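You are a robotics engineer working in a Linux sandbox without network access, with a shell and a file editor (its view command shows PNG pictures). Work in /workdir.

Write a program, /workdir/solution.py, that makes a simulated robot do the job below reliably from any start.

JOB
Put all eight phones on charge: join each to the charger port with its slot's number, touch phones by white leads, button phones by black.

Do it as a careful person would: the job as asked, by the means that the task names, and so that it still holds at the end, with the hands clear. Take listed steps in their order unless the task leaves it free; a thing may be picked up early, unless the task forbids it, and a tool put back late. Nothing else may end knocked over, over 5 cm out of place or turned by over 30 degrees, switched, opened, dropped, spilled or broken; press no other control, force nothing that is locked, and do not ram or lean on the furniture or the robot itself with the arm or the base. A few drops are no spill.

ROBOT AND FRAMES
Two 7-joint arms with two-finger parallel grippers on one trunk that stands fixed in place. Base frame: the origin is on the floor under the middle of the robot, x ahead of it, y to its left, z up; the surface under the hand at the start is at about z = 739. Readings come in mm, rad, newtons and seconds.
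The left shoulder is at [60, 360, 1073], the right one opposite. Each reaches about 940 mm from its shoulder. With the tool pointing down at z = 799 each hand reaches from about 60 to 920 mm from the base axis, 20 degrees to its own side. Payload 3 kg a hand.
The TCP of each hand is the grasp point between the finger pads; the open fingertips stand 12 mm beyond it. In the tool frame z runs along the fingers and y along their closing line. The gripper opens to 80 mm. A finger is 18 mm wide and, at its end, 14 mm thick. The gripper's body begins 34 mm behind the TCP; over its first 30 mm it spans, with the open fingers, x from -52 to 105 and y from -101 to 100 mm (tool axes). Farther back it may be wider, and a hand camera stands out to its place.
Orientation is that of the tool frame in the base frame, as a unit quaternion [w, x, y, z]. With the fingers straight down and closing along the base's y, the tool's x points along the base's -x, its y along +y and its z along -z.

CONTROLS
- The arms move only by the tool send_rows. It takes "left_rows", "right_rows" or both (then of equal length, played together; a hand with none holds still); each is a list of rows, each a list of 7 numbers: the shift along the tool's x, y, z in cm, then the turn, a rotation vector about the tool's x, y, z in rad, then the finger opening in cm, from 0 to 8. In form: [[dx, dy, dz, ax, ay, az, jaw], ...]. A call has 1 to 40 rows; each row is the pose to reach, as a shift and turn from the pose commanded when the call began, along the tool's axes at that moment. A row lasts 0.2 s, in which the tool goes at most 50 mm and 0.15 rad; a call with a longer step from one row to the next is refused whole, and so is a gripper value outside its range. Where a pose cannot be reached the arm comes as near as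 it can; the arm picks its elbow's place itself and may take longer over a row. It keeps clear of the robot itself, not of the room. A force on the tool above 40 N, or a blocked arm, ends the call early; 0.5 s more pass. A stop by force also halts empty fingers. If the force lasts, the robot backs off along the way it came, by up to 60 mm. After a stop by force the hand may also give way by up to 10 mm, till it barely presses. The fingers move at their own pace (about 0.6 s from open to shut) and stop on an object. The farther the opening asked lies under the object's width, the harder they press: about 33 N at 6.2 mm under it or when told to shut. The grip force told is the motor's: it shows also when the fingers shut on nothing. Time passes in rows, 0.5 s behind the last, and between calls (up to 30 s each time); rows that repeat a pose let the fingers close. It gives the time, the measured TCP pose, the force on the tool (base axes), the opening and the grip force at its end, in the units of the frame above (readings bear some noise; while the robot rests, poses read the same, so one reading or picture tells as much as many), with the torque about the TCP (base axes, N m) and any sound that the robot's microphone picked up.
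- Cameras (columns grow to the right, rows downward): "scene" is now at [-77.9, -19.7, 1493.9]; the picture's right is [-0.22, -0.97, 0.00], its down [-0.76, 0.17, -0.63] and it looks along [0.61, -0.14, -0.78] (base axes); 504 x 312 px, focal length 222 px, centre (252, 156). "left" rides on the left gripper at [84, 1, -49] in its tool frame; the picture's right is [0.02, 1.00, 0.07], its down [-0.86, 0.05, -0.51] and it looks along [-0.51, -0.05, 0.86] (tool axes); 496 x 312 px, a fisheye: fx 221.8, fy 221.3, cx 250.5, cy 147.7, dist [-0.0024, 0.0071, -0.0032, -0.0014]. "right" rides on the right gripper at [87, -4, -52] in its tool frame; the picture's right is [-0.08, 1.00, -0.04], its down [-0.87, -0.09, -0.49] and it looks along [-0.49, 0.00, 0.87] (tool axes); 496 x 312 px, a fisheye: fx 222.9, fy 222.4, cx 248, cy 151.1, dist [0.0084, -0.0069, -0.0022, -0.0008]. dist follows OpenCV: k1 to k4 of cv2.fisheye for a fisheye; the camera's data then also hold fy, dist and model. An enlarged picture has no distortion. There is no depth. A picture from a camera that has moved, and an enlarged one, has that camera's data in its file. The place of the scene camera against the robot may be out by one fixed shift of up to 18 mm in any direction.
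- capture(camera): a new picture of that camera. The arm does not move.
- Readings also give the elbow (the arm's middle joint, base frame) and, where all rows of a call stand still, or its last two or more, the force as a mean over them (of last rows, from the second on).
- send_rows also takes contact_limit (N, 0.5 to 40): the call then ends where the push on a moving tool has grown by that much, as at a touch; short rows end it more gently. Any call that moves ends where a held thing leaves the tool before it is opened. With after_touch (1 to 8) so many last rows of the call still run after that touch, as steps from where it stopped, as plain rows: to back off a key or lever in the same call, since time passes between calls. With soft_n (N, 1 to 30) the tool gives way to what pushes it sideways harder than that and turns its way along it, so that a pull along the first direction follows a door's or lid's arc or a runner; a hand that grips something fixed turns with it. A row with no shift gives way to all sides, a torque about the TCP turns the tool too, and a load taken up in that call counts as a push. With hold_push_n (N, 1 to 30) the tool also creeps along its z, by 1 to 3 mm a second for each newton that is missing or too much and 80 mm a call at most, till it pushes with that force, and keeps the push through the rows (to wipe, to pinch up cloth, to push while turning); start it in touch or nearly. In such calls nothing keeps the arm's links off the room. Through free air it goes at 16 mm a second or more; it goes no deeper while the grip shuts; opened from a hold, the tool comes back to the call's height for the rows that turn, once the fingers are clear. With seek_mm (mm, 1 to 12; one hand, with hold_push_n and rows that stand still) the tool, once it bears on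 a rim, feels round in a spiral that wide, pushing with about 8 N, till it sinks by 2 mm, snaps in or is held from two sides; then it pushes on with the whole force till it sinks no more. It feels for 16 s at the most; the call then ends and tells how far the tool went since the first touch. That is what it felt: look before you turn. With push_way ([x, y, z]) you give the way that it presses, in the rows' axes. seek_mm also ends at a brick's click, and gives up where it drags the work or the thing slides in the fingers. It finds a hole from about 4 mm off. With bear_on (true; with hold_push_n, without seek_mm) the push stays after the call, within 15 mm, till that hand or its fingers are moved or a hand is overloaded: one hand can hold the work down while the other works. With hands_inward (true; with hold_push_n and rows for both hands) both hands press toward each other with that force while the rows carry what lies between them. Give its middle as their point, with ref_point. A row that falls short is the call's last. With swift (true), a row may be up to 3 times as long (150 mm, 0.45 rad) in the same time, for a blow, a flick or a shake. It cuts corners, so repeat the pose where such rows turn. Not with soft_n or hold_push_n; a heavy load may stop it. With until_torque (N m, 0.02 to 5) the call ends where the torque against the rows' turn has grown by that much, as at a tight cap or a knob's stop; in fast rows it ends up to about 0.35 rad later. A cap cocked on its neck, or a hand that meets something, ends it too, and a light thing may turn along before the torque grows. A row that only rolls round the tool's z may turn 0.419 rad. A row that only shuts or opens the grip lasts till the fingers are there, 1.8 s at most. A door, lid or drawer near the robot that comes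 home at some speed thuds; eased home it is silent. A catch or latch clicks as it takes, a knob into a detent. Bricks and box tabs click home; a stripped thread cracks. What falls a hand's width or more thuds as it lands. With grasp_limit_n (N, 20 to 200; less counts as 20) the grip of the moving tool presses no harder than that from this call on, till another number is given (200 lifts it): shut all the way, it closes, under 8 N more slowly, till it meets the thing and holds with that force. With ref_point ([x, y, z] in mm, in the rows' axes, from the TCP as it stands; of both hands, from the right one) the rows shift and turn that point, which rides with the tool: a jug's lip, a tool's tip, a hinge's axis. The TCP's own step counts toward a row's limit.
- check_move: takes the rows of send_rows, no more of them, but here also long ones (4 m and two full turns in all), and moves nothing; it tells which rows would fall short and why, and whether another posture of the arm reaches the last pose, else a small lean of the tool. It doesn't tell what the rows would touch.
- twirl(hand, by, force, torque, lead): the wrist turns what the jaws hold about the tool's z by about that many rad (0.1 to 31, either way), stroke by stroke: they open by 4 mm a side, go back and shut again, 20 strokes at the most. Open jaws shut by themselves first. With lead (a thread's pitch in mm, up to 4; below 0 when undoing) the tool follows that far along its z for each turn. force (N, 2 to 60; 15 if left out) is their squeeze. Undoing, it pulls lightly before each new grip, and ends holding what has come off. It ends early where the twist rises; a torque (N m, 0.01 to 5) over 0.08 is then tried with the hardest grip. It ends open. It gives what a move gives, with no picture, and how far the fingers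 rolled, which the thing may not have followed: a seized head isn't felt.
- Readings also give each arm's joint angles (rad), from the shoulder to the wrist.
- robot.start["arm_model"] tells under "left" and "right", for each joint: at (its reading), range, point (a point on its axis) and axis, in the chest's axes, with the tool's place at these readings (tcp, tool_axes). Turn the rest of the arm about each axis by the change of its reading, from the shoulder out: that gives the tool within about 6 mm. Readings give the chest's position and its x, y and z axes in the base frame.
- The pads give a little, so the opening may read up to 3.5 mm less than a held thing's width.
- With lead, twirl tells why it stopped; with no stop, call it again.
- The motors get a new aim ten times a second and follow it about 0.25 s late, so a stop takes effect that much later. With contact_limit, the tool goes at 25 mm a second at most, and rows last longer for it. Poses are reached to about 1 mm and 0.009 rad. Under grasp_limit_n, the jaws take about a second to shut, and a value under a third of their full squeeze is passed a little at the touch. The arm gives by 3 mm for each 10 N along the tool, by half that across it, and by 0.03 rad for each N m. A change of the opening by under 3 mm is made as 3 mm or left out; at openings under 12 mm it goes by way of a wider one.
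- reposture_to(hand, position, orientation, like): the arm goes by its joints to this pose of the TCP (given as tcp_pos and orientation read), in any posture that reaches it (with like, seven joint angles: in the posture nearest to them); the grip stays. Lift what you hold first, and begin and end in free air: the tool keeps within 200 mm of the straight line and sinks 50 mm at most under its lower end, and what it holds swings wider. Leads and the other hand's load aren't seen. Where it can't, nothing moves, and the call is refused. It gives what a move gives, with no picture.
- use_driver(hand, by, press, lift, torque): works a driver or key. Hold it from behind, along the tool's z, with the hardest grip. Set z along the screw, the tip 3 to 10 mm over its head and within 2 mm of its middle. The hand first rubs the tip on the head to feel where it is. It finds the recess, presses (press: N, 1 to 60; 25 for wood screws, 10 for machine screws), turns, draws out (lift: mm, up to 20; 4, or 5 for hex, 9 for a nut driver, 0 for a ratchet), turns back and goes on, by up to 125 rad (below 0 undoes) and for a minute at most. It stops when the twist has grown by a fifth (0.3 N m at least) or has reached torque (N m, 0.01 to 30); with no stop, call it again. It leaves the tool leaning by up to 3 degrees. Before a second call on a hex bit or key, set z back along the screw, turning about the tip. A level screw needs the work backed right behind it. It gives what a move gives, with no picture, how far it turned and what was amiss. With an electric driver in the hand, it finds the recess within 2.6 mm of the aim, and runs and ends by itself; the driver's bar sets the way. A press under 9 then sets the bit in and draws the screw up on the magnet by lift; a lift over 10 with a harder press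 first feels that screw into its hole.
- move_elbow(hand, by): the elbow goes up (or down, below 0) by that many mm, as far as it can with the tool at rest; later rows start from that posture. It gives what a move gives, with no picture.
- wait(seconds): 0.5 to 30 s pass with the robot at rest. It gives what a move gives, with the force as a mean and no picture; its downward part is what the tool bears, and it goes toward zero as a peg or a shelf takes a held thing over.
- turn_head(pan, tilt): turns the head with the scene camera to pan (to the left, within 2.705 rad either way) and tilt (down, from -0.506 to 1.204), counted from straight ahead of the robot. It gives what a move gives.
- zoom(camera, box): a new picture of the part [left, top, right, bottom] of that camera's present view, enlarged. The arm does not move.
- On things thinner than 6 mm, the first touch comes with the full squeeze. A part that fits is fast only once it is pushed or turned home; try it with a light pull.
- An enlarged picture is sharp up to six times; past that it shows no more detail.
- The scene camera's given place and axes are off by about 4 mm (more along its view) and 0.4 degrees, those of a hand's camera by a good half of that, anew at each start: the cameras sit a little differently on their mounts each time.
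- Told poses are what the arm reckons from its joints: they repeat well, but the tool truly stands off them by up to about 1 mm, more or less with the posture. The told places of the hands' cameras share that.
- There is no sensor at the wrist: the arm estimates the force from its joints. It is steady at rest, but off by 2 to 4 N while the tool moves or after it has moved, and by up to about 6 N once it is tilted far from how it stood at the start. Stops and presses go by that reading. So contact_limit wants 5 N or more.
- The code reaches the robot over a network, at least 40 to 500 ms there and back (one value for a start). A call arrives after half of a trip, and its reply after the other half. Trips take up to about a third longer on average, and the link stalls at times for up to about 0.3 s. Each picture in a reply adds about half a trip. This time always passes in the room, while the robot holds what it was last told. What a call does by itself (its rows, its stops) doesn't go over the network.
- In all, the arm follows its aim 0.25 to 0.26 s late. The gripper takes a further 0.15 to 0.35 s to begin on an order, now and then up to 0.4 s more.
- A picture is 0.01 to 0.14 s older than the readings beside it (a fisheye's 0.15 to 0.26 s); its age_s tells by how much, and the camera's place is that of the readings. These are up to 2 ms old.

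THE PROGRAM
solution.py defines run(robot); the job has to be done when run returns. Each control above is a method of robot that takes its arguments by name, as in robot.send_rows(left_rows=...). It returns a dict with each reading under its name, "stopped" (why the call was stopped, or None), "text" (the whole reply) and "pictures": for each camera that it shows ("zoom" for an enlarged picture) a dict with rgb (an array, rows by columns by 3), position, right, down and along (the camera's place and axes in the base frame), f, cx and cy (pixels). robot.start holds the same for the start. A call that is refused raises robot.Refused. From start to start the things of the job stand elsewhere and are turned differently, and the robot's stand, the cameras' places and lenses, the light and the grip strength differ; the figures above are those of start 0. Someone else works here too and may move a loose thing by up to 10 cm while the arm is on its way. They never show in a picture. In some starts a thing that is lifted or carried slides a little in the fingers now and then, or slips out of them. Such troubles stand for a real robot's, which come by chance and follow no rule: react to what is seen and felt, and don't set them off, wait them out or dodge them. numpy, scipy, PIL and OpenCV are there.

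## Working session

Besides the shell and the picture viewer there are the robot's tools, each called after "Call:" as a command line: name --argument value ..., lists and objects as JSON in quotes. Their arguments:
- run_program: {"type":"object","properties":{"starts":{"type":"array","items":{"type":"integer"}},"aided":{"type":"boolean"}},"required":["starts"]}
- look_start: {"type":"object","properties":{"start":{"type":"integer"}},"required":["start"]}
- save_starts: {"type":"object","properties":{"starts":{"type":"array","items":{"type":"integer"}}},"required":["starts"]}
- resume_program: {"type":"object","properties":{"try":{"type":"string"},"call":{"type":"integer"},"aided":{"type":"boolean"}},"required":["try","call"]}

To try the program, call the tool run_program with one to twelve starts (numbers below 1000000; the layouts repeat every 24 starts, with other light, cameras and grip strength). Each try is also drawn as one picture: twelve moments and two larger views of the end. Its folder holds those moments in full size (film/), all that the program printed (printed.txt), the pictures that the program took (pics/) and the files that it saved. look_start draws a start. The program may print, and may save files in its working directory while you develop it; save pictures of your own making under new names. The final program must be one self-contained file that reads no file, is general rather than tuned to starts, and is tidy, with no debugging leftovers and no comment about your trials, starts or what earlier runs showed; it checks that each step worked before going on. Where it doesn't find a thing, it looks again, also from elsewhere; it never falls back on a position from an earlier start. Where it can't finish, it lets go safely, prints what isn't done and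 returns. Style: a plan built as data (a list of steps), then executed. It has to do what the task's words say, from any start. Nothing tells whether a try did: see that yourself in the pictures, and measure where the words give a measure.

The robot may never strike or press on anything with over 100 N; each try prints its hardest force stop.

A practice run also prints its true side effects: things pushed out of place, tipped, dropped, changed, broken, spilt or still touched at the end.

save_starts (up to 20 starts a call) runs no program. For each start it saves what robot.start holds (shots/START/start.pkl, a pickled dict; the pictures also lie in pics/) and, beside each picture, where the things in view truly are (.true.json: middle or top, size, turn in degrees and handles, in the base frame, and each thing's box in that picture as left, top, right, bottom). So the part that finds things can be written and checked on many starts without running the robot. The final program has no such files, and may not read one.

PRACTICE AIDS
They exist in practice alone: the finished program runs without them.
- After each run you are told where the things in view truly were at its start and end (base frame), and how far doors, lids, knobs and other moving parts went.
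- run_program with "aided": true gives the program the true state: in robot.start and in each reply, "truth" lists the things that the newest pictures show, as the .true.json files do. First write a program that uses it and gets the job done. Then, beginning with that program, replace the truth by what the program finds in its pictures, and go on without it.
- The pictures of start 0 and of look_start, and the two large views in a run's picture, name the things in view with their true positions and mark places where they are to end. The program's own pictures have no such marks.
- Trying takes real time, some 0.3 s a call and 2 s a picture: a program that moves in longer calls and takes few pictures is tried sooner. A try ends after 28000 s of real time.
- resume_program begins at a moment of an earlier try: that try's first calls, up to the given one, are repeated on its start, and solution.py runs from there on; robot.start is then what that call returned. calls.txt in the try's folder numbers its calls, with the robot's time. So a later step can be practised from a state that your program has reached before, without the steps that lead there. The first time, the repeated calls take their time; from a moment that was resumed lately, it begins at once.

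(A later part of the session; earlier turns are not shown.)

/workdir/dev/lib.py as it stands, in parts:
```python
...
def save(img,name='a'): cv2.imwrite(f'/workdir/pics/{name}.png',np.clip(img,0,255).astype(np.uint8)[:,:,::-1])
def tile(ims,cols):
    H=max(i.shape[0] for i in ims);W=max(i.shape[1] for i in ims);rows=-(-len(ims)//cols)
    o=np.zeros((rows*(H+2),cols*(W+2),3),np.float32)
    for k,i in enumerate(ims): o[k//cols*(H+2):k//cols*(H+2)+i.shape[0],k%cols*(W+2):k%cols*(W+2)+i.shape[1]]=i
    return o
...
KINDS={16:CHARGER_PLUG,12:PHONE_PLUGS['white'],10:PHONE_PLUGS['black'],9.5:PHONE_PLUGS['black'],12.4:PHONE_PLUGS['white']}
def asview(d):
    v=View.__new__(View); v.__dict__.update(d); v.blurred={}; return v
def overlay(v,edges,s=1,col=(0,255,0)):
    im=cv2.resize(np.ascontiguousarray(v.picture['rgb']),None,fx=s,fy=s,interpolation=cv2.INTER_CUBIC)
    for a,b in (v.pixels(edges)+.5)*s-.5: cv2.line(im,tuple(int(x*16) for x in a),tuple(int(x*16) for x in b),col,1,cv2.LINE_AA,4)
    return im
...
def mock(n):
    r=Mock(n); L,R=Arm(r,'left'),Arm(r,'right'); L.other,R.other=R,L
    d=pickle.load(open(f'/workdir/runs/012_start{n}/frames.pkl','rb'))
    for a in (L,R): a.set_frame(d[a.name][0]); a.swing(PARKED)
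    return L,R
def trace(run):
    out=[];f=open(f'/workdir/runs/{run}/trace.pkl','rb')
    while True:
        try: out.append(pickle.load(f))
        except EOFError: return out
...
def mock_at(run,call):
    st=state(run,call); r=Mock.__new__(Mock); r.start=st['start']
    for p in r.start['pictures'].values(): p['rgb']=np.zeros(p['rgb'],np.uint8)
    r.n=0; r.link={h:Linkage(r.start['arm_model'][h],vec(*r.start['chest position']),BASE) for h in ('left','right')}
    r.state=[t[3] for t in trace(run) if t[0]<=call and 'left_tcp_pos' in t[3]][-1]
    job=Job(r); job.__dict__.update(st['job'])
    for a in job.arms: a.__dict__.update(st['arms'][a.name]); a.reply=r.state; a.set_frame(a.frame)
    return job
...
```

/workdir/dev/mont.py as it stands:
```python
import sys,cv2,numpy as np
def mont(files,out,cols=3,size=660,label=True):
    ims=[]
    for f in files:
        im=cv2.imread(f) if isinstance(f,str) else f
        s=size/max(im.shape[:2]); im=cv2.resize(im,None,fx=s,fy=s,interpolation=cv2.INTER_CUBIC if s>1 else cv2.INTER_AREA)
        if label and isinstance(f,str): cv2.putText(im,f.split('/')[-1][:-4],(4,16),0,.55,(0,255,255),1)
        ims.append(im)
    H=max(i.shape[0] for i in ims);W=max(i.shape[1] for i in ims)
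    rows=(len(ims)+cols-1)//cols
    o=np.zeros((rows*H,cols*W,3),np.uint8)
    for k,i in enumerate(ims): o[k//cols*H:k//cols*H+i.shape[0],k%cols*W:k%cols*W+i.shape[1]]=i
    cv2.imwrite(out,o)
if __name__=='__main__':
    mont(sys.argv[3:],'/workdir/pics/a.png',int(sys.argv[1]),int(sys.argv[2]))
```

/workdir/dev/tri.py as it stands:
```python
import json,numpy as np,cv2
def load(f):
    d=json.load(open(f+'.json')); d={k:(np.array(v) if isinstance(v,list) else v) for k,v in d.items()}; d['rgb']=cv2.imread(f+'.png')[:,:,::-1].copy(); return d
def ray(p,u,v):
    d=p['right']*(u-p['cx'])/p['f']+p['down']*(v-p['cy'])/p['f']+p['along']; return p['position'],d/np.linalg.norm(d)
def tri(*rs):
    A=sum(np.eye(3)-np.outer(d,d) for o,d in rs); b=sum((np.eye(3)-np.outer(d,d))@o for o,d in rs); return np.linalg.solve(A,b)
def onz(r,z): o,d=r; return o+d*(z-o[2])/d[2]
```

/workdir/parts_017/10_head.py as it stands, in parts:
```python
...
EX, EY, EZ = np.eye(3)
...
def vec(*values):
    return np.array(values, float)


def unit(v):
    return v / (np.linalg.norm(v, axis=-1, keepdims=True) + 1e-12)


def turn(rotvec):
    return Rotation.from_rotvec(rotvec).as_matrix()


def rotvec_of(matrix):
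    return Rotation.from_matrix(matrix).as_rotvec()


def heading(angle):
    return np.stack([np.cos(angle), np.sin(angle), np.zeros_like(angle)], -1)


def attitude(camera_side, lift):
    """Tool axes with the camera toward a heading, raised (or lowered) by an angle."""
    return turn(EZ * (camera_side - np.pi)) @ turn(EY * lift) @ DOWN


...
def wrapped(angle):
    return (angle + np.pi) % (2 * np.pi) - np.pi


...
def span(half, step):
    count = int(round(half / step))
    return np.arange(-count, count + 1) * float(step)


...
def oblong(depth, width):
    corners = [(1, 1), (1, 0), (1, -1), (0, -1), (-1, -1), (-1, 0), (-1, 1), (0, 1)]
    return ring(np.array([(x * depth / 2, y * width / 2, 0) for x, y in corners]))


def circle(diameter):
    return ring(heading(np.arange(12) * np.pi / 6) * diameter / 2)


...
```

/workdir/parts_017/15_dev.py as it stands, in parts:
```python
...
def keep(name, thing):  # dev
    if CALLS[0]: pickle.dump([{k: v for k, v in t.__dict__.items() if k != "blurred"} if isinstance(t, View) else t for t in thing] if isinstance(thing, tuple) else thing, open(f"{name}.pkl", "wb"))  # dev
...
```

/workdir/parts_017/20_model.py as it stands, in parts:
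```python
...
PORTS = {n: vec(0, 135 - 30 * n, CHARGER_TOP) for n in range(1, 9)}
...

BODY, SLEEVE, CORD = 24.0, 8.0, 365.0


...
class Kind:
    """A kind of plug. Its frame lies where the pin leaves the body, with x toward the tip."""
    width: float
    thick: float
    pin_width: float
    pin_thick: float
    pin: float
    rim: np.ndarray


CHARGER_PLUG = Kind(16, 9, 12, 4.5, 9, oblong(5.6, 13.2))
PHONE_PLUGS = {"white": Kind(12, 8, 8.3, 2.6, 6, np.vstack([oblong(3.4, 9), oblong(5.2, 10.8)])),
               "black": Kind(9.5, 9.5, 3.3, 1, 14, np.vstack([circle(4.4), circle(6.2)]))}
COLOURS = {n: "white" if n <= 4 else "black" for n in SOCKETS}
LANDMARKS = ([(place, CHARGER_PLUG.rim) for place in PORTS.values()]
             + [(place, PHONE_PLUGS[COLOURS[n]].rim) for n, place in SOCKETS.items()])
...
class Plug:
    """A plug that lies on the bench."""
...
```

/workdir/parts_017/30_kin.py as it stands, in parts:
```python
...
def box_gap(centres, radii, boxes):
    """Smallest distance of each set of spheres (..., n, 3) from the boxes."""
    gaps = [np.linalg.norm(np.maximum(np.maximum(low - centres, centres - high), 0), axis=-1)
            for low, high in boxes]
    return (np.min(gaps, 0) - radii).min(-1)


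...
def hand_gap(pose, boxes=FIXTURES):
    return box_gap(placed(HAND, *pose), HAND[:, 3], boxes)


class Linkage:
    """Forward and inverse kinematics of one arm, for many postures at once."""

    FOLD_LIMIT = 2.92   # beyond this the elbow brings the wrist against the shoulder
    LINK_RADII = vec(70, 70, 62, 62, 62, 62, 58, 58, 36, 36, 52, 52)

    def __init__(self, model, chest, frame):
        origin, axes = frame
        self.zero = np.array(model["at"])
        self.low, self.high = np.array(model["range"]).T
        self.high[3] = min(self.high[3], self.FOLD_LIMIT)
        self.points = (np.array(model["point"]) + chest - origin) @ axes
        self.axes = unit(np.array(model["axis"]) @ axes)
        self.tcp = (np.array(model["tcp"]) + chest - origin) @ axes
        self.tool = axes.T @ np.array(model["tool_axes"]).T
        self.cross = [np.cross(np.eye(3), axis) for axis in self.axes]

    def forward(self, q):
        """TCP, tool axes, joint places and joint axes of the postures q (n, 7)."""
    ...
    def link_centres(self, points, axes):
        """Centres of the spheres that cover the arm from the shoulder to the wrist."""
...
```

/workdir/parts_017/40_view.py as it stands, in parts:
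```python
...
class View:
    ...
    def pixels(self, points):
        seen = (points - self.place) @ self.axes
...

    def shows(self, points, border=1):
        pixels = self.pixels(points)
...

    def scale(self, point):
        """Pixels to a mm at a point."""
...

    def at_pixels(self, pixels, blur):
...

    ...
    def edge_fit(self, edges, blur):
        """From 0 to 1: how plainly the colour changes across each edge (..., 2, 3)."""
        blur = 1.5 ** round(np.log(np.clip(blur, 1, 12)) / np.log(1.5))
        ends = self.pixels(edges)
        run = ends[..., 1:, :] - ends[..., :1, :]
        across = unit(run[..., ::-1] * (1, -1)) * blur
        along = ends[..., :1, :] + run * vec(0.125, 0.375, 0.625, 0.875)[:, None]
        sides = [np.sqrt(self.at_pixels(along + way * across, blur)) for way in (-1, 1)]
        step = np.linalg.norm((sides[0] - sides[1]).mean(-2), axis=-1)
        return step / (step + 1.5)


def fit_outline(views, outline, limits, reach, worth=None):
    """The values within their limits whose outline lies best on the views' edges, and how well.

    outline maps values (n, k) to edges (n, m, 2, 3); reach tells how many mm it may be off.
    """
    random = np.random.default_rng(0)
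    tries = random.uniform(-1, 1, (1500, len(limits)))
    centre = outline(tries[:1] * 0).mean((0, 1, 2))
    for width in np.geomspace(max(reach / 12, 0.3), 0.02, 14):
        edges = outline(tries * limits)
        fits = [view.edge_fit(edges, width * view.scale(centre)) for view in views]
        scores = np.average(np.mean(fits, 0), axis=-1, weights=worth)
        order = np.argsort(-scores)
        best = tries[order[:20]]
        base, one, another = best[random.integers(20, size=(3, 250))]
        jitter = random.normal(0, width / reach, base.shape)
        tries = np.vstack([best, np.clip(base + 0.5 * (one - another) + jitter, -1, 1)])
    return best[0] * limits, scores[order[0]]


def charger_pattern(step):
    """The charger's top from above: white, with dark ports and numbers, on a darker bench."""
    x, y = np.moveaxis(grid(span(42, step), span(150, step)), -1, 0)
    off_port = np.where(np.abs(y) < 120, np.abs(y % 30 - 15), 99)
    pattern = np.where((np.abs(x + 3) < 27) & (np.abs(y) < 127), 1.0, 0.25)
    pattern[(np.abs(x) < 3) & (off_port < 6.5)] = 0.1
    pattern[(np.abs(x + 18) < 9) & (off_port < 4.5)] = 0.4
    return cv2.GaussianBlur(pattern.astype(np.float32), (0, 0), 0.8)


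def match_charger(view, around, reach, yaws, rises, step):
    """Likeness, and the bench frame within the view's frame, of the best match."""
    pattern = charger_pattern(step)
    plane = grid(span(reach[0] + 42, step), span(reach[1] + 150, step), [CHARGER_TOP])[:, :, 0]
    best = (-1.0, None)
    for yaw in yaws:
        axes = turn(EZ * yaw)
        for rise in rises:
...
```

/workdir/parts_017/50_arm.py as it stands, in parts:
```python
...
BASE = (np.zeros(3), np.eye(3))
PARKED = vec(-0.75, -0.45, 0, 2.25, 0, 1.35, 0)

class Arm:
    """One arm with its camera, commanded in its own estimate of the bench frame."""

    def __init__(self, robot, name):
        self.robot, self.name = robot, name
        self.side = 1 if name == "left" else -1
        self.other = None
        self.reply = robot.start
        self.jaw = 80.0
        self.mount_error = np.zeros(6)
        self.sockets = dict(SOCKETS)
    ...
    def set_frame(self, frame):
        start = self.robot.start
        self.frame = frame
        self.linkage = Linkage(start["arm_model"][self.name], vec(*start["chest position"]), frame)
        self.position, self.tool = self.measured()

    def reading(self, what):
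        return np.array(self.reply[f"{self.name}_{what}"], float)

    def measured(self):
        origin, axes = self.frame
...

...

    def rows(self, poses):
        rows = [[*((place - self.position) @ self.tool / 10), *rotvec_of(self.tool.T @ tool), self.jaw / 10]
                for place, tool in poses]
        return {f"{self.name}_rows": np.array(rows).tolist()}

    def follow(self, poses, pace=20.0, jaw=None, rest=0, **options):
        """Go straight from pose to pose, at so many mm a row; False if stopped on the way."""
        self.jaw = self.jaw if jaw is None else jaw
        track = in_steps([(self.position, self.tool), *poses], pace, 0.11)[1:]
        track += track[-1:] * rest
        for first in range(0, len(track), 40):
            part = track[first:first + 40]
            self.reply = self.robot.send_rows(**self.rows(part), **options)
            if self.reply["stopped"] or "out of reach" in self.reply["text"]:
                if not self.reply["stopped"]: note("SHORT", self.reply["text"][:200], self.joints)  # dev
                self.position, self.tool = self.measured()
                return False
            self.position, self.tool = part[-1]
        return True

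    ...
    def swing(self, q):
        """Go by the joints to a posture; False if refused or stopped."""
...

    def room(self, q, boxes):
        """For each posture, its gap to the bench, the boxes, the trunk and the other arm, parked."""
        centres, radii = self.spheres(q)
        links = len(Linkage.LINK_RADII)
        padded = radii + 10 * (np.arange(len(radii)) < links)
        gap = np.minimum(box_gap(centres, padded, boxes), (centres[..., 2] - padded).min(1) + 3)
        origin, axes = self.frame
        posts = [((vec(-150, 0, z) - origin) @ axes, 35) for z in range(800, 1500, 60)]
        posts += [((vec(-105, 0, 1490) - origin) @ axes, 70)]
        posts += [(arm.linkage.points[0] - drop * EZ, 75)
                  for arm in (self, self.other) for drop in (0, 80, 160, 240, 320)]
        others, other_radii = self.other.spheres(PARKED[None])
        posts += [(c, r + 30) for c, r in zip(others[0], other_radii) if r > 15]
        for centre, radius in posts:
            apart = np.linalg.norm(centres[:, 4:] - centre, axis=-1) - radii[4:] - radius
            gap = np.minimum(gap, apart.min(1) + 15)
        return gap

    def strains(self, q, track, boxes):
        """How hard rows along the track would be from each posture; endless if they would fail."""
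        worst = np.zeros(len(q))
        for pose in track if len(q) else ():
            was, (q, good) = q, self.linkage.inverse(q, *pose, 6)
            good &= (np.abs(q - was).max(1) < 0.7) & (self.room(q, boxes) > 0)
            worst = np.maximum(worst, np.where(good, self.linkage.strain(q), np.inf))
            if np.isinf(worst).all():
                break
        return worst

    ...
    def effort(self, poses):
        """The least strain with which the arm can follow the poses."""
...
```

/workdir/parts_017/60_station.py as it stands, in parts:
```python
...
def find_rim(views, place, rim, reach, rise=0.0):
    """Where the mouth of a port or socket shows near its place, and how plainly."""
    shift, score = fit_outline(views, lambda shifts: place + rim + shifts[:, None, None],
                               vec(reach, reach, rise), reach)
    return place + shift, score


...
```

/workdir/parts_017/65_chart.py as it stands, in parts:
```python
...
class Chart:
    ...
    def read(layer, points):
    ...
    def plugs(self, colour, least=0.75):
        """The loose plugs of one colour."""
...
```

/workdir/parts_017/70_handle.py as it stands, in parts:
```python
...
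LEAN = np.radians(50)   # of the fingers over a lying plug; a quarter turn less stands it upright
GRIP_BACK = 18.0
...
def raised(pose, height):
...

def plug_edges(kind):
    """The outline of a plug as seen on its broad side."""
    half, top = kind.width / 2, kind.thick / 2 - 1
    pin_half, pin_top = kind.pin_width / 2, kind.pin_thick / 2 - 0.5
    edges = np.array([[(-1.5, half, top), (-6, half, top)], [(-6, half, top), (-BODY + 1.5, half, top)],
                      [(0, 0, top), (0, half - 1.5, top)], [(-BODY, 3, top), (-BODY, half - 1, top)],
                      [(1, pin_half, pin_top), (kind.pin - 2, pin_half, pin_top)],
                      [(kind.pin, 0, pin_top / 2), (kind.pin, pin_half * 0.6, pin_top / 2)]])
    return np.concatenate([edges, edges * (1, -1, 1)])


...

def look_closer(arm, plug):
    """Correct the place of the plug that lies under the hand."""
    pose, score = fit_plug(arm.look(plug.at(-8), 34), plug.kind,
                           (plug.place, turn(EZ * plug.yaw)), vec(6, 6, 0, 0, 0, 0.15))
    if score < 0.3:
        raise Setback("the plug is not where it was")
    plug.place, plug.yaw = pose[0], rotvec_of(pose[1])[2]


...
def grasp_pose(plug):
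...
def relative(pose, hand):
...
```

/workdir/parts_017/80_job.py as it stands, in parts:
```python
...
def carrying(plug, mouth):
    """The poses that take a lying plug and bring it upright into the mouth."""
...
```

```bash
cd /workdir && python - <<'E'
import re
p='parts/30_kin.py'; s=open(p).read()
s=s.replace("    FOLD_LIMIT = 2.92   # beyond this the elbow brings the wrist against the shoulder\n","").replace("        self.high[3] = min(self.high[3], self.FOLD_LIMIT)\n","")
open(p,'w').write(s)
p='parts/50_arm.py'; s=open(p).read()
a=s.index("    def room(self"); b=s.index("    def strains(")
s=s[:a]+'''    def room(self, q, boxes):
        """For each posture, its gap to the bench, the boxes and the robot with its other arm parked."""
        centres, radii = self.spheres(q)
        padded = radii + 10 * (np.arange(len(radii)) < len(Linkage.LINK_RADII))
        gaps = [box_gap(centres, padded, boxes), (centres[..., 2] - padded).min(1) + 3]
        centres, radii = centres[:, radii > 15], radii[radii > 15]
        from_shoulder = np.linalg.norm(centres[:, None, 8:] - centres[:, :2, None], axis=-1)
        from_body = np.linalg.norm(centres[:, None, 4:] - self.body[:, None, :3], axis=-1) - self.body[:, 3:]
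        gaps += [(from_shoulder - radii[8:]).min((1, 2)) - 93, (from_body - radii[4:]).min((1, 2))]
        return np.min(gaps, 0)

'''+s[b:]
s=s.replace('''        self.position, self.tool = self.measured()

    def reading''','''        self.position, self.tool = self.measured()
        other = Linkage(start["arm_model"]["right" if self.side > 0 else "left"], chest, frame)
        self.body = body_spheres(self.linkage, other, frame)

    def reading''').replace('''        start = self.robot.start
        self.frame = frame
        self.linkage = Linkage(start["arm_model"][self.name], vec(*start["chest position"]), frame)''','''        start = self.robot.start
        chest = vec(*start["chest position"])
        self.frame = frame
        self.linkage = Linkage(start["arm_model"][self.name], chest, frame)''')
s=s.replace('''

class Arm:''','''

def body_spheres(own, other, frame):
    """Rows of x, y, z, radius that one arm keeps out of: trunk, head, bases and the parked other arm."""
    origin, axes = frame
    trunk = [(-150, 0, z, 35) for z in range(800, 1500, 60)] + [(-105, 0, 1490, 70)]
    spheres = [(*(vec(*place) - origin) @ axes, radius) for *place, radius in trunk]
    spheres += [(*linkage.points[0] - drop * EZ, radius)
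                for linkage, radius in ((own, 100), (other, 160)) for drop in (0, 80, 160, 240, 320)]
    tcp, tool, points, joint_axes = other.forward(PARKED[None])
    parked = np.c_[other.link_centres(points, joint_axes)[0], Linkage.LINK_RADII + 88]
    return np.vstack([spheres, parked, [*tcp[0] + 70 * EZ, 190]])


class Arm:''',1)
a=s.index("    def rows(self"); b=s.index("    def follow(")
s=s[:a]+'''    def rows(self, poses):
        rows, twist = [], np.zeros(3)
        for place, tool in poses:
            least = rotvec_of(self.tool.T @ tool)
            twist = min(least, least - 2 * np.pi * unit(least), key=lambda way: np.linalg.norm(way - twist))
            rows.append([*(place - self.position) @ self.tool / 10, *twist, self.jaw / 10])
        return {f"{self.name}_rows": np.array(rows).tolist()}

'''+s[b:]
s=s.replace('''        for first in range(0, len(track), 40):
            part = track[first:first + 40]''','''        for first in range(0, len(track), 24):
            part = track[first:first + 24]''')
open(p,'w').write(s)
E
cat > dev/reach.py <<'E'
exec(open('/workdir/dev/lib.py').read())
def job_of(s): 
    j=mock_at(f'017_start{s}',40)
    for a in j.arms: a.swing(PARKED)
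    return j
def chainB(n,lane,xe,az,lift):
    port=PORTS[n]; plug=Plug(CHARGER_PLUG,'',vec(-100,0,4.5),np.pi,1); tail=carrying(plug,port)[4:]
    ye=min(lane*port[1]+325,400); side=-lane*az
    hang=vec(xe,lane*ye,430)+75*heading(side)
    T=attitude(side,lift)
    mid=(vec(-85,(hang[1]+tail[0][0][1])/2,230),attitude(-lane*(az+np.pi)/2,0))
    return [(hang,T),(hang-90*EZ,T),mid,*tail]
E
cat > /tmp/t.py <<'E'
exec(open('/workdir/dev/reach.py').read())
t=time.time()
for s in (1,0,5,7,2,4):
    j=job_of(s); print('start',s,j.arms[1].frame[0].round())
    for n,lane in ((8,-1),(7,-1),(3,-1),(6,1),(1,1)):
        a=j.arm_at[lane]
        print('  ',n,'tail %.2f'%a.effort(chainB(n,lane,0,1.57,0)[3:]),[[round(float(a.effort(chainB(n,lane,xe,az,0))),2) for az in (1.57,2.3)] for xe in (-70,0)])
print(time.time()-t)
E
python /tmp/t.py
```

```text
start 1 [ 450. -283.  748.]
   8 tail 0.51 [[0.52, 0.52], [0.52, 0.52]]
   7 tail 0.59 [[0.59, 0.59], [0.59, 0.6]]
   3 tail 0.43 [[0.56, 0.56], [0.57, 0.57]]
   6 tail 9.00 [[9.0, 9.0], [9.0, 9.0]]
   1 tail 0.04 [[0.26, 0.06], [0.19, 0.06]]
start 0 [ 457. -218.  740.]
   8 tail 0.60 [[0.7, 0.72], [0.7, 0.72]]
   7 tail 0.48 [[0.66, 0.7], [0.66, 0.67]]
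   3 tail 0.16 [[0.35, 9.0], [0.44, 0.39]]
   6 tail 9.00 [[9.0, 9.0], [9.0, 9.0]]
   1 tail 0.06 [[0.08, 0.08], [0.08, 0.08]]
start 5 [ 427. -154.  740.]
   8 tail 0.52 [[9.0, 9.0], [9.0, 9.0]]
   7 tail 0.36 [[9.0, 9.0], [9.0, 9.0]]
   3 tail 0.13 [[0.58, 0.56], [0.39, 0.43]]
   6 tail 0.05 [[0.08, 0.07], [0.08, 0.07]]
   1 tail 0.06 [[0.08, 0.12], [0.08, 0.08]]
start 7 [ 444. -112.  734.]
   8 tail 0.33 [[0.7, 0.77], [0.7, 0.76]]
   7 tail 0.22 [[9.0, 0.69], [0.63, 0.67]]
   3 tail 0.08 [[0.24, 0.4], [0.21, 0.24]]
   6 tail 0.05 [[0.08, 0.08], [0.08, 0.07]]
   1 tail 0.08 [[0.09, 0.13], [0.08, 0.08]]
start 2 [462.   4. 744.]
   8 tail 0.13 [[0.13, 0.15], [0.15, 0.15]]
   7 tail 0.11 [[0.12, 0.15], [0.12, 0.14]]
   3 tail 0.06 [[0.07, 0.1], [0.07, 0.08]]
   6 tail 0.05 [[0.11, 0.17], [0.07, 0.08]]
   1 tail 0.13 [[0.28, 0.38], [0.27, 0.3]]
start 4 [ 531. -161.  750.]
   8 tail 0.21 [[0.2, 0.21], [0.2, 0.21]]
   7 tail 0.17 [[0.17, 0.17], [0.17, 0.17]]
   3 tail 0.07 [[0.08, 0.1], [0.08, 0.08]]
   6 tail 0.04 [[0.1, 0.05], [0.1, 0.04]]
   1 tail 0.05 [[0.05, 0.08], [0.05, 0.05]]
33.4636709690094
```

```bash
cd /workdir && cat > /tmp/t.py <<'E'
exec(open('/workdir/dev/lib.py').read())
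L,R=mock(3); 
for a in (L,R): a.set_frame(BASE)
d,s=R.spheres(PARKED[None]); col=np.array([R.linkage.points[0]-k*EZ for k in (0,80,160,240)])
O=np.vstack([d[0][:12],col]); r0=np.r_[s[:12],[75]*4]
def g(q):
    c,r=L.spheres(np.array([q])); D=np.linalg.norm(c[0][:,None]-O,axis=-1)-r[:,None]-r0
    i,k=np.unravel_index(D.argmin(),D.shape); return round(D.min()),int(i),int(k),c[0][i].round(),D[:12].min(1).round()[6:]
for q in ([0.67,0.84,0.8,1.43,-0.91,1.91,-0.36],[0.51,1.18,1.25,1.35,-1.3,2.18,-0.27],[1.4,0.8,-0.28,1.35,-0.44,1.65,-0.69],[1.4,0.7,-0.21,1.52,-0.6,1.44,-0.8],[1.41,0.98,-0.17,1.17,-0.49,1.62,-0.74],[1.04,0.88,0.41,1.19,-0.84,1.91,-0.54]): print('no',q,*g(q))
Q=[]
for run in sorted(glob.glob('runs/01[67]_start*')):
    if not os.path.exists(f'{run}/trace.pkl'): continue
    for c,n,k,r in trace(run[5:]):
        if 'left_joint angles' in r and r['left_tcp_pos'][1]<-100: Q.append((g(r['left_joint angles']),r['left_joint angles'],n[:3],run[9:],c))
last=[]
for G,q,n,run,c in sorted(Q,key=lambda t:t[0][0]):
    if len(last)<9 and all(np.abs(np.array(q)-l).max()>.25 for l in last): last.append(q); print(run,c,n,np.round(q,2),*G)
E
python /tmp/t.py
```

```text
no [0.67, 0.84, 0.8, 1.43, -0.91, 1.91, -0.36] 68 145 0 [ 287. -319. 1103.] [293. 246. 256. 223. 163.  93.]
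no [0.51, 1.18, 1.25, 1.35, -1.3, 2.18, -0.27] 60 145 0 [ 280. -330. 1087.] [311. 248. 254. 219. 156.  87.]
no [1.4, 0.8, -0.28, 1.35, -0.44, 1.65, -0.69] 79 11 0 [ 288. -249. 1105.] [191. 164. 195. 183. 152.  79.]
no [1.4, 0.7, -0.21, 1.52, -0.6, 1.44, -0.8] 47 145 0 [ 268. -320. 1078.] [191. 178. 192. 168. 126.  61.]
no [1.41, 0.98, -0.17, 1.17, -0.49, 1.62, -0.74] 17 11 0 [ 235. -292. 1044.] [161. 101. 118. 104.  80.  17.]
no [1.04, 0.88, 0.41, 1.19, -0.84, 1.91, -0.54] 39 11 0 [ 249. -284. 1125.] [223. 172. 186. 161. 114.  39.]
start8 107 rep [ 1.44  0.76 -0.23  1.58 -0.55  1.39 -0.73] 38 145 0 [ 248. -311. 1014.] [190. 149. 158. 137. 103.  50.]
start8 354 sen [ 0.77  0.81  0.65  1.46 -1.08  1.73 -0.58] 48 145 0 [ 269. -321. 1079.] [275. 226. 230. 197. 139.  75.]
start0 43 rep [ 0.24  0.64  1.12  1.98 -0.96  1.21 -2.16] 58 128 0 [ 180. -235. 1003.] [355. 313. 313. 260. 179. 138.]
start6 71 sen [ 0.51  1.18  1.25  1.35 -1.3   2.18 -0.27] 61 145 0 [ 280. -330. 1089.] [311. 249. 255. 219. 157.  88.]
start0 100 sen [ 1.55  0.97 -0.48  1.52 -0.25  0.51  1.4 ] 64 145 0 [ 272. -297. 1008.] [155. 114. 155. 162. 159. 113.]
start8 48 rep [ 0.82  0.72  0.44  1.62 -0.37  0.88  0.14] 73 146 0 [ 260. -298. 1006.] [280. 240. 262. 239. 190. 116.]
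start2 234 sen [-1.34 -1.21  2.31  1.49  0.06  1.18 -1.03] 80 7 0 [ 131. -110. 1067.] [114.  80. 117. 135. 148. 121.]
start10 70 rep [ 1.45  0.96 -0.37  1.3  -0.35  1.52 -0.77] 81 11 0 [ 291. -255. 1033.] [170. 121. 158. 157. 142.  81.]
start3 69 rep [ 1.29  0.91 -0.12  1.33 -0.72  1.36 -0.87] 82 145 0 [ 290. -342. 1008.] [191. 140. 164. 156. 135.  83.]
```

```bash
cd /workdir && python - <<'E'
p='parts/50_arm.py'; s=open(p).read()
a=s.index("    spheres += [(*linkage.points[0]"); b=s.index("class Arm:")
s=s[:a]+'''    spheres += [(*linkage.points[0] - drop * EZ, 105) for linkage in (own, other) for drop in range(0, 321, 80)]
    tcp, _, points, joint_axes = other.forward(PARKED[None])
    links = other.link_centres(points, joint_axes)[0]
    spheres += [(*shoulder + 60 * EZ, 165) for shoulder in links[:2]] + [(*tcp[0] + 70 * EZ, 170)]
    return np.vstack([spheres, np.c_[links, Linkage.LINK_RADII + 45]])


'''+s[b:]
open(p,'w').write(s)
E
cat >> dev/reach.py <<'E'
def chainB(n,lane,xe,az,lift):
    port=PORTS[n]; plug=Plug(CHARGER_PLUG,'',vec(-100,0,4.5),np.pi,1); tail=carrying(plug,port)[4:]
    ye=min(lane*port[1]+325,400); side=-lane*az
    hang=vec(xe,lane*ye,430)+75*heading(side)
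    T=attitude(side,lift)
    mid=(vec(-60,(hang[1]+2*tail[0][0][1])/3,190),attitude(-lane*(az+np.pi)/2,lift/2))
    return [(hang,T),(hang-90*EZ,T),mid,*tail]
E
cat > /tmp/t.py <<'E'
exec(open('/workdir/dev/reach.py').read())
for s in (1,0,5,7):
    j=job_of(s); print('start',s,j.arms[1].frame[0].round())
    for n,lane in ((8,-1),(7,-1),(4,-1),(6,1),(5,1),(8,1)):
        a=j.arm_at[lane]
        print('  ',n,lane,'tail %.2f'%a.effort(chainB(n,lane,0,1.57,0)[3:]),[[round(float(a.effort(chainB(n,lane,-40,az,l))),2) for az in (1.57,2.1)] for l in (0,.45,.87)])
E
python /tmp/t.py
```

```text
start 1 [ 450. -283.  748.]
   8 -1 tail 0.51 [[0.51, 0.51], [0.51, 0.51], [0.51, 0.52]]
   7 -1 tail 0.60 [[0.59, 0.59], [0.59, 0.59], [0.6, 0.59]]
   4 -1 tail 0.52 [[0.52, 0.52], [0.52, 0.52], [0.52, 0.52]]
   6 1 tail 9.00 [[9.0, 9.0], [9.0, 9.0], [9.0, 9.0]]
   5 1 tail 9.00 [[9.0, 9.0], [9.0, 9.0], [9.0, 9.0]]
   8 1 tail 9.00 [[9.0, 9.0], [9.0, 9.0], [9.0, 9.0]]
start 0 [ 457. -218.  740.]
   8 -1 tail 0.60 [[0.6, 0.61], [0.6, 0.61], [0.61, 0.6]]
   7 -1 tail 0.48 [[0.49, 0.49], [0.48, 0.48], [0.49, 0.48]]
   4 -1 tail 0.21 [[0.27, 0.3], [0.24, 0.22], [0.22, 0.21]]
   6 1 tail 0.04 [[0.12, 0.08], [0.09, 0.06], [0.06, 0.04]]
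   5 1 tail 0.04 [[0.1, 0.07], [0.08, 0.05], [0.05, 0.04]]
   8 1 tail 9.00 [[9.0, 9.0], [9.0, 9.0], [9.0, 9.0]]
start 5 [ 427. -154.  740.]
   8 -1 tail 0.52 [[0.81, 0.8], [0.69, 0.69], [0.64, 0.76]]
   7 -1 tail 0.36 [[0.67, 0.69], [0.56, 0.57], [0.52, 0.52]]
   4 -1 tail 0.18 [[0.31, 0.43], [0.26, 0.21], [0.21, 0.21]]
   6 1 tail 0.05 [[0.08, 0.07], [0.07, 0.07], [0.08, 0.04]]
   5 1 tail 0.05 [[0.07, 0.07], [0.07, 0.06], [0.07, 0.05]]
   8 1 tail 9.00 [[9.0, 9.0], [9.0, 9.0], [9.0, 9.0]]
start 7 [ 444. -112.  734.]
   8 -1 tail 0.33 [[0.44, 0.48], [0.37, 0.38], [0.37, 0.35]]
   7 -1 tail 0.22 [[0.36, 0.46], [0.4, 9.0], [0.27, 1.16]]
   4 -1 tail 0.10 [[0.2, 0.28], [0.19, 0.16], [0.16, 0.1]]
   6 1 tail 0.05 [[0.08, 0.08], [0.08, 0.07], [0.08, 0.05]]
   5 1 tail 0.06 [[0.08, 0.08], [0.08, 0.07], [0.08, 0.06]]
   8 1 tail 0.04 [[0.09, 0.07], [0.08, 0.08], [0.07, 0.05]]
```

```bash
cd /workdir && cat >> dev/reach.py <<'E'
PLUGS=pickle.load(open('/workdir/dev/plugs.pkl','rb'))
def full(plug,n,lane,xe=-40):
    g=grasp_pose(plug); B=chainB(n,lane,xe,np.pi/2,LEAN)
    above=vec(np.clip(g[0][0],-60,150),g[0][1],330)
    return [raised(g,100),g,raised(g,50),(above,g[1]),*B]
E
cat > /tmp/t.py <<'E'
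exec(open('/workdir/dev/reach.py').read())
for s in (1,2,5,6,7,8,10,11):
    j=job_of(s); o=[]
    for col,k,p,y in PLUGS[s]:
        if not k: continue
        lane=int(np.sign(p[1])); a=j.arm_at[lane]; plug=Plug(CHARGER_PLUG,col,p,y,1)
        ns={('black',-1):(8,7),('black',1):(6,5),('white',-1):(4,3),('white',1):(2,1)}[col,lane]
        o.append(f"{col[0]}({p[0]:.0f},{p[1]:.0f},{np.degrees(wrapped(y)):.0f}) g{hand_gap(grasp_pose(plug)):.0f} {a.effort(full(plug,ns[0],lane)[:2]):.1f}|"+'/'.join('%.1f'%a.effort(full(plug,n,lane)) for n in ns))
    print(s,'  '.join(o).replace('9.0','X'))
E
python /tmp/t.py
```

```text
1 b(-104,-113,92) g21 0.1|0.5/0.6  b(-63,-244,116) g54 0.0|0.5/0.6  w(182,-218,92) g18 0.0|0.5/0.4  w(35,-215,90) g40 0.0|0.5/0.4  b(-54,213,-102) g47 0.0|X/X  b(-152,146,-100) g43 0.0|X/X  w(36,180,-72) g11 0.1|0.2/0.2  w(229,158,-62) g-5 X|X/X
2 b(-112,-198,98) g73 0.1|0.1/0.1  b(-75,-300,92) g36 0.1|0.1/0.1  w(33,-208,78) g37 0.0|0.1/0.1  w(230,-87,114) g-50 X|X/X  b(-138,201,-92) g90 0.4|X/X  b(-54,193,-84) g51 0.3|X/X  w(139,246,-110) g15 0.0|0.1/0.1  w(26,247,-106) g40 0.0|0.1/0.1
5 b(-122,-194,114) g53 0.3|X/X  b(-109,-300,94) g36 0.2|0.7/0.5  w(39,-264,88) g58 0.0|0.2/0.2  w(188,-209,100) g-3 X|X/X  b(-27,265,-68) g54 0.1|0.2/0.2  b(-119,148,-92) g49 0.1|0.1/0.1  w(22,213,-92) g38 0.0|0.1/0.2
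6 b(-142,-228,80) g88 0.9|X/X  b(-108,-111,84) g29 0.3|X/0.7  w(33,-231,98) g53 0.0|0.1/0.1  w(237,-230,92) g-5 X|X/X  b(-94,151,-96) g42 0.1|0.1/0.1  b(-51,249,-100) g60 0.1|0.1/0.1  w(34,231,-96) g53 0.0|0.1/0.1
7 b(-120,-116,122) g-5 X|X/X  b(-108,-202,98) g72 0.4|X/X  w(30,-183,92) g7 0.1|0.2/0.2  w(106,-265,100) g60 0.0|0.2/0.2  b(-106,92,-86) g17 0.1|0.1/0.1  b(-126,287,-98) g37 0.2|0.2/0.2  w(166,243,-82) g8 0.0|0.1/0.1  w(35,244,-94) g63 0.0|0.1/0.1
8 b(-152,-224,110) g89 0.2|0.3/0.4  b(-110,-79,84) g12 0.2|0.5/0.5  w(29,-213,104) g32 0.0|0.1/0.2  w(223,-117,128) g-50 X|X/X  b(-87,195,-74) g74 0.2|X/X  b(-137,114,-62) g74 0.8|0.8/0.8  w(25,193,-98) g15 0.0|0.1/0.1  w(177,244,-122) g-28 X|X/X
10 b(-138,-273,102) g55 0.1|0.2/0.2  b(-52,-188,106) g14 0.0|0.2/0.1  w(62,-236,92) g60 0.0|0.1/0.1  w(129,-213,86) g36 0.0|0.1/0.1  b(-100,127,-84) g42 0.1|0.2/0.2  b(-145,237,-102) g69 0.4|0.4/0.4  w(230,103,-118) g-50 X|X/X  w(25,238,-94) g61 0.0|0.1/0.1
11 b(-95,-156,88) g50 0.1|0.2/0.1  b(-142,-263,124) g85 0.0|0.2/0.1  w(195,-234,68) g31 0.0|0.1/0.1  w(27,-258,96) g63 0.0|0.1/0.1  b(-153,151,-104) g41 0.1|0.1/0.1  b(-55,187,-88) g44 0.1|0.1/0.1  w(25,230,-92) g54 0.0|0.1/0.1  w(222,238,-120) g-50 X|X/X
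```

```bash
cd /workdir && python - <<'E'
p='parts/20_model.py'; s=open(p).read()
a=s.index("    pin_thick: float"); b=s.index("COLOURS =")
s=s[:a]+'''    pin_thick: float
    pin_round: float
    pin: float
    rim: np.ndarray


CHARGER_PLUG = Kind(16, 9, 12, 4.5, 0, 9, np.vstack([oblong(5.6, 13.2), oblong(7, 14.6)]))
PHONE_PLUGS = {"white": Kind(12.5, 7, 8.3, 2.6, 0, 6, np.vstack([oblong(3.4, 9), oblong(5.2, 10.8)])),
               "black": Kind(9.5, 9, 3.3, 3.3, 1.65, 14, np.vstack([circle(4.4), circle(6.2)]))}
'''+s[b:]
s=s.replace("BODY, SLEEVE, CORD = 24.0, 8.0, 365.0","BODY, SLEEVE, CORD = 24.0, 8.0, 365.0\nBODY_ROUND = 1.3")
open(p,'w').write(s)
p='parts/40_view.py'; s=open(p).read()
a=s.index("        return step / (step + 1.5)"); b=s.index("def charger_pattern")
s=s[:a]+'''        return step / (step + 1.5)

    def nearest_steps(self, edges):
        """For each edge: the pixel near its middle where the colour steps, and the way across, by its worth."""
        ends = self.pixels(edges)
        run = ends[:, 1] - ends[:, 0]
        across, offsets = unit(run[:, ::-1] * (1, -1)), span(5, 0.25)
        along = ends[:, :1] + run[:, None] * np.linspace(0.05, 0.95, 16)[:, None]
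        profiles = self.at_pixels(along[:, None] + offsets[:, None, None] * across[:, None, None], 0.7).mean(2)
        steps = np.linalg.norm(profiles[:, 8:] - profiles[:, :-8], axis=-1)
        peak = (steps - 0.6 * steps.max(1, keepdims=True)).clip(0) + 1e-9
        strength = np.ptp(steps, axis=1) * np.linalg.norm(run, axis=1).clip(0, 30) / 30
        worth = strength / np.hypot(strength, 20) * self.shows(edges.mean(1), 6)
        return ends.mean(1) + across * (peak @ offsets[4:-4] / peak.sum(1))[:, None], across * worth[:, None]


def fit_outline(views, outline, limits, reach):
    """The values within their limits whose outline lies best on the views' edges, and how well.

    outline maps a view and values (n, k) to edges (n, m, 2, 3); reach tells how many mm it may be off.
    """
    random = np.random.default_rng(0)
    tries = random.uniform(-1, 1, (500 * len(limits), len(limits)))
    centre = outline(views[0], tries[:1] * 0).mean((0, 1, 2))
    for width in np.geomspace(max(reach / 12, 0.3), 0.04, 4 * len(limits)):
        scores = np.mean([view.edge_fit(outline(view, tries * limits), width * view.scale(centre))
                          for view in views], (0, 2))
        best = tries[np.argsort(-scores)[:20]]
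        base, one, another = best[random.integers(20, size=(3, 250))]
        jitter = random.normal(0, width / reach, base.shape)
        tries = np.vstack([best, np.clip(base + 0.6 * (one - another) + jitter, -1, 1)])

    def misses(shares, steps):
        middles = [view.pixels(outline(view, shares[None] * limits)[0]).mean(1) for view in views]
        return np.concatenate([*(((middle - pixel) * across).sum(1)
                                 for middle, (pixel, across) in zip(middles, steps)), 0.5 * shares])

    shares = best[0]
    for _ in range(3):
        steps = [view.nearest_steps(outline(view, shares[None] * limits)[0]) for view in views]
        shares = least_squares(misses, shares, args=(steps,), loss="cauchy", f_scale=0.5).x
    global LAST; LAST = misses(shares, steps)  # dev
    return shares * limits, scores.max()


'''+s[b:]
open(p,'w').write(s)
p='parts/60_station.py'; s=open(p).read()
s=s.replace("lambda shifts: place + rim","lambda view, shifts: place + rim")
open(p,'w').write(s)
p='parts/70_handle.py'; s=open(p).read()
a=s.index("def plug_edges"); b=s.index("def look_closer")
s=s[:a]+'''def plug_edges(kind, eyes):
    """A plug's outlines (n, m, 2, 3) as seen from the eyes (n, 3), all in its own frame."""
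    def extreme(width, thick, radius, way):
        return np.sign(way) * vec(0, width / 2 - radius, thick / 2 - radius) + radius * way

    toward = unit(eyes * (0, 1, 1))
    aside = np.cross(toward, EX)
    body, pin = (kind.width, kind.thick, BODY_ROUND), (kind.pin_width, kind.pin_thick, kind.pin_round)
    ridge = extreme(*body, toward) - BODY_ROUND * toward - BODY * EX
    root = toward * np.sum(extreme(*pin, toward) * toward, 1, keepdims=True)
    edges = []
    for way in (aside, -aside):
        side, pin_side = extreme(*body, way), extreme(*pin, way)
        edges += [(side - x * EX, side - (x + 5) * EX) for x in (2, 7, 12, 17)]
        edges += [(pin_side + x * EX, pin_side + (x + kind.pin / 3) * EX) for x in (0.6, 0.6 + kind.pin / 3)]
        edges += [(kind.pin * EX, kind.pin * EX + 0.6 * pin_side), (root, root + 0.8 * pin_side),
                  (ridge, side - BODY_ROUND * way - BODY * EX),
                  (2.65 * way - (BODY + 2) * EX, 2.3 * way - (BODY + SLEEVE - 1) * EX)]
    return np.moveaxis(np.array(edges), 2, 0)


def fit_plug(views, kind, pose, limits):
    """The plug's pose near a given one, and how well it shows.

    The limits are shifts along its axes and turns about them, counted at the place where it is gripped.
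    """
    def poses(values):
        axes = pose[1] @ turn(values[:, 3:] * (0, 1, 1)) @ turn(values[:, 3:] * (1, 0, 0))
        return pose[0] + (values[:, :3] - GRIP_BACK * EX) @ pose[1].T + GRIP_BACK * axes[..., 0], axes

    def outline(view, values):
        places, axes = poses(values)
        eyes = ((view.place - places)[:, None] @ axes)[:, 0]
        return places[:, None, None] + plug_edges(kind, eyes) @ np.swapaxes(axes, 1, 2)[:, None]

    values, score = fit_outline(views, outline, limits, limits[:2].max())
    found = tuple(part[0] for part in poses(values[None]))
    note("fit", views[0].picture["call"], kind.width, score, values[:3], np.degrees(values[3:]))  # dev
    keep(f"fit{views[0].picture['call']}", (*views, kind.width, found, pose, limits))  # dev
    return found, score


'''+s[b:]
open(p,'w').write(s)
E
cat >> dev/lib.py <<'E'
KINDS[12.5]=PHONE_PLUGS['white']
def plug_over(v,kind,pose,s=1):
    e=plug_edges(kind,((v.place-pose[0])@pose[1])[None])[0]@pose[1].T+pose[0]; return overlay(v,e,s)
def oldfits(run):
    for f in sorted(glob.glob(f'/workdir/runs/{run}/fit*.pkl'),key=lambda f:int(f.split('fit')[-1][:-4])):
        d,w,found,pose,lim=pickle.load(open(f,'rb')); yield asview(d),KINDS[w],found,pose,lim
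E
cat > /tmp/t.py <<'E'
exec(open('/workdir/dev/lib.py').read())
note=lambda *a:None
ims=[];first=True
for run in ('017_start3','017_start11','017_start2','017_start9'):
    log=open(f'runs/{run}/log.txt').read()
    for v,k,found,pose,lim in oldfits(run):
        if first: print({a:b for a,b in v.picture.items() if a!='rgb'},v.size); first=False
        c=v.picture['call']
        import re
        on=re.search(rf'\[{c-1} \d+s\] closed',log); air=re.search(rf'\[{c} \d+s\] mouth',log)
        if k is CHARGER_PLUG and (on or air):
            t=time.time(); P,s=fit_plug([v],k,pose,vec(5,2,3,0.03,.25,.05)); r=relative(P,pose)
            print(run[9:],c,'table' if on else 'air  ',round(s,2),'pivot',r[0]-18*r[1][:,0]+18*EX,'tip z %.2f'%(r[0]+9*r[1][:,0])[2],np.degrees(rotvec_of(r[1])).round(1),np.abs(LAST[:20]).round(1).reshape(2,10).max(0))
            ims.append(cv2.resize(plug_over(v,k,P),(380,380),interpolation=cv2.INTER_AREA))
print(time.time()-t)
save(tile(ims[:4]+ims[12:16],4))
E
python /tmp/t.py
```

```text
{'position': array([ 399.5, -106.1,  833.6]), 'right': array([ 0.93, -0.38,  0.04]), 'down': array([-0.31, -0.71,  0.63]), 'along': array([-0.21, -0.59, -0.78]), 'f': 877.9, 'cx': 290.6, 'cy': 175.4, 'age_s': 0.25, 'call': 49} [496. 496.]Traceback (most recent call last):
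  File "/tmp/t.py", line 12, in <module>
    t=time.time(); P,s=fit_plug([v],k,pose,vec(5,2,3,0.03,.25,.05)); r=relative(P,pose)
                       ~~~~~~~~^^^^^^^^^^^^^^^^^^^^^^^^^^^^^^^^^^^^
  File "/workdir/parts/70_handle.py", line 54, in fit_plug
    values, score = fit_outline(views, outline, limits, limits[:2].max())
                    ~~~~~~~~~~~^^^^^^^^^^^^^^^^^^^^^^^^^^^^^^^^^^^^^^^^^^
  File "/workdir/parts/40_view.py", line 77, in fit_outline
    centre = outline(views[0], tries[:1] * 0).mean((0, 1, 2))
             ~~~~~~~^^^^^^^^^^^^^^^^^^^^^^^^^
  File "/workdir/parts/70_handle.py", line 52, in outline
    return places[:, None, None] + plug_edges(kind, eyes) @ np.swapaxes(axes, 1, 2)[:, None]
                                   ~~~~~~~~~~^^^^^^^^^^^^
  File "/workdir/parts/70_handle.py", line 37, in plug_edges
    return np.moveaxis(np.array(edges), 2, 0)
                       ~~~~~~~~^^^^^^^
ValueError: setting an array element with a sequence. The requested array has an inhomogeneous shape after 2 dimensions. The detected shape was (20, 2) + inhomogeneous part.
```

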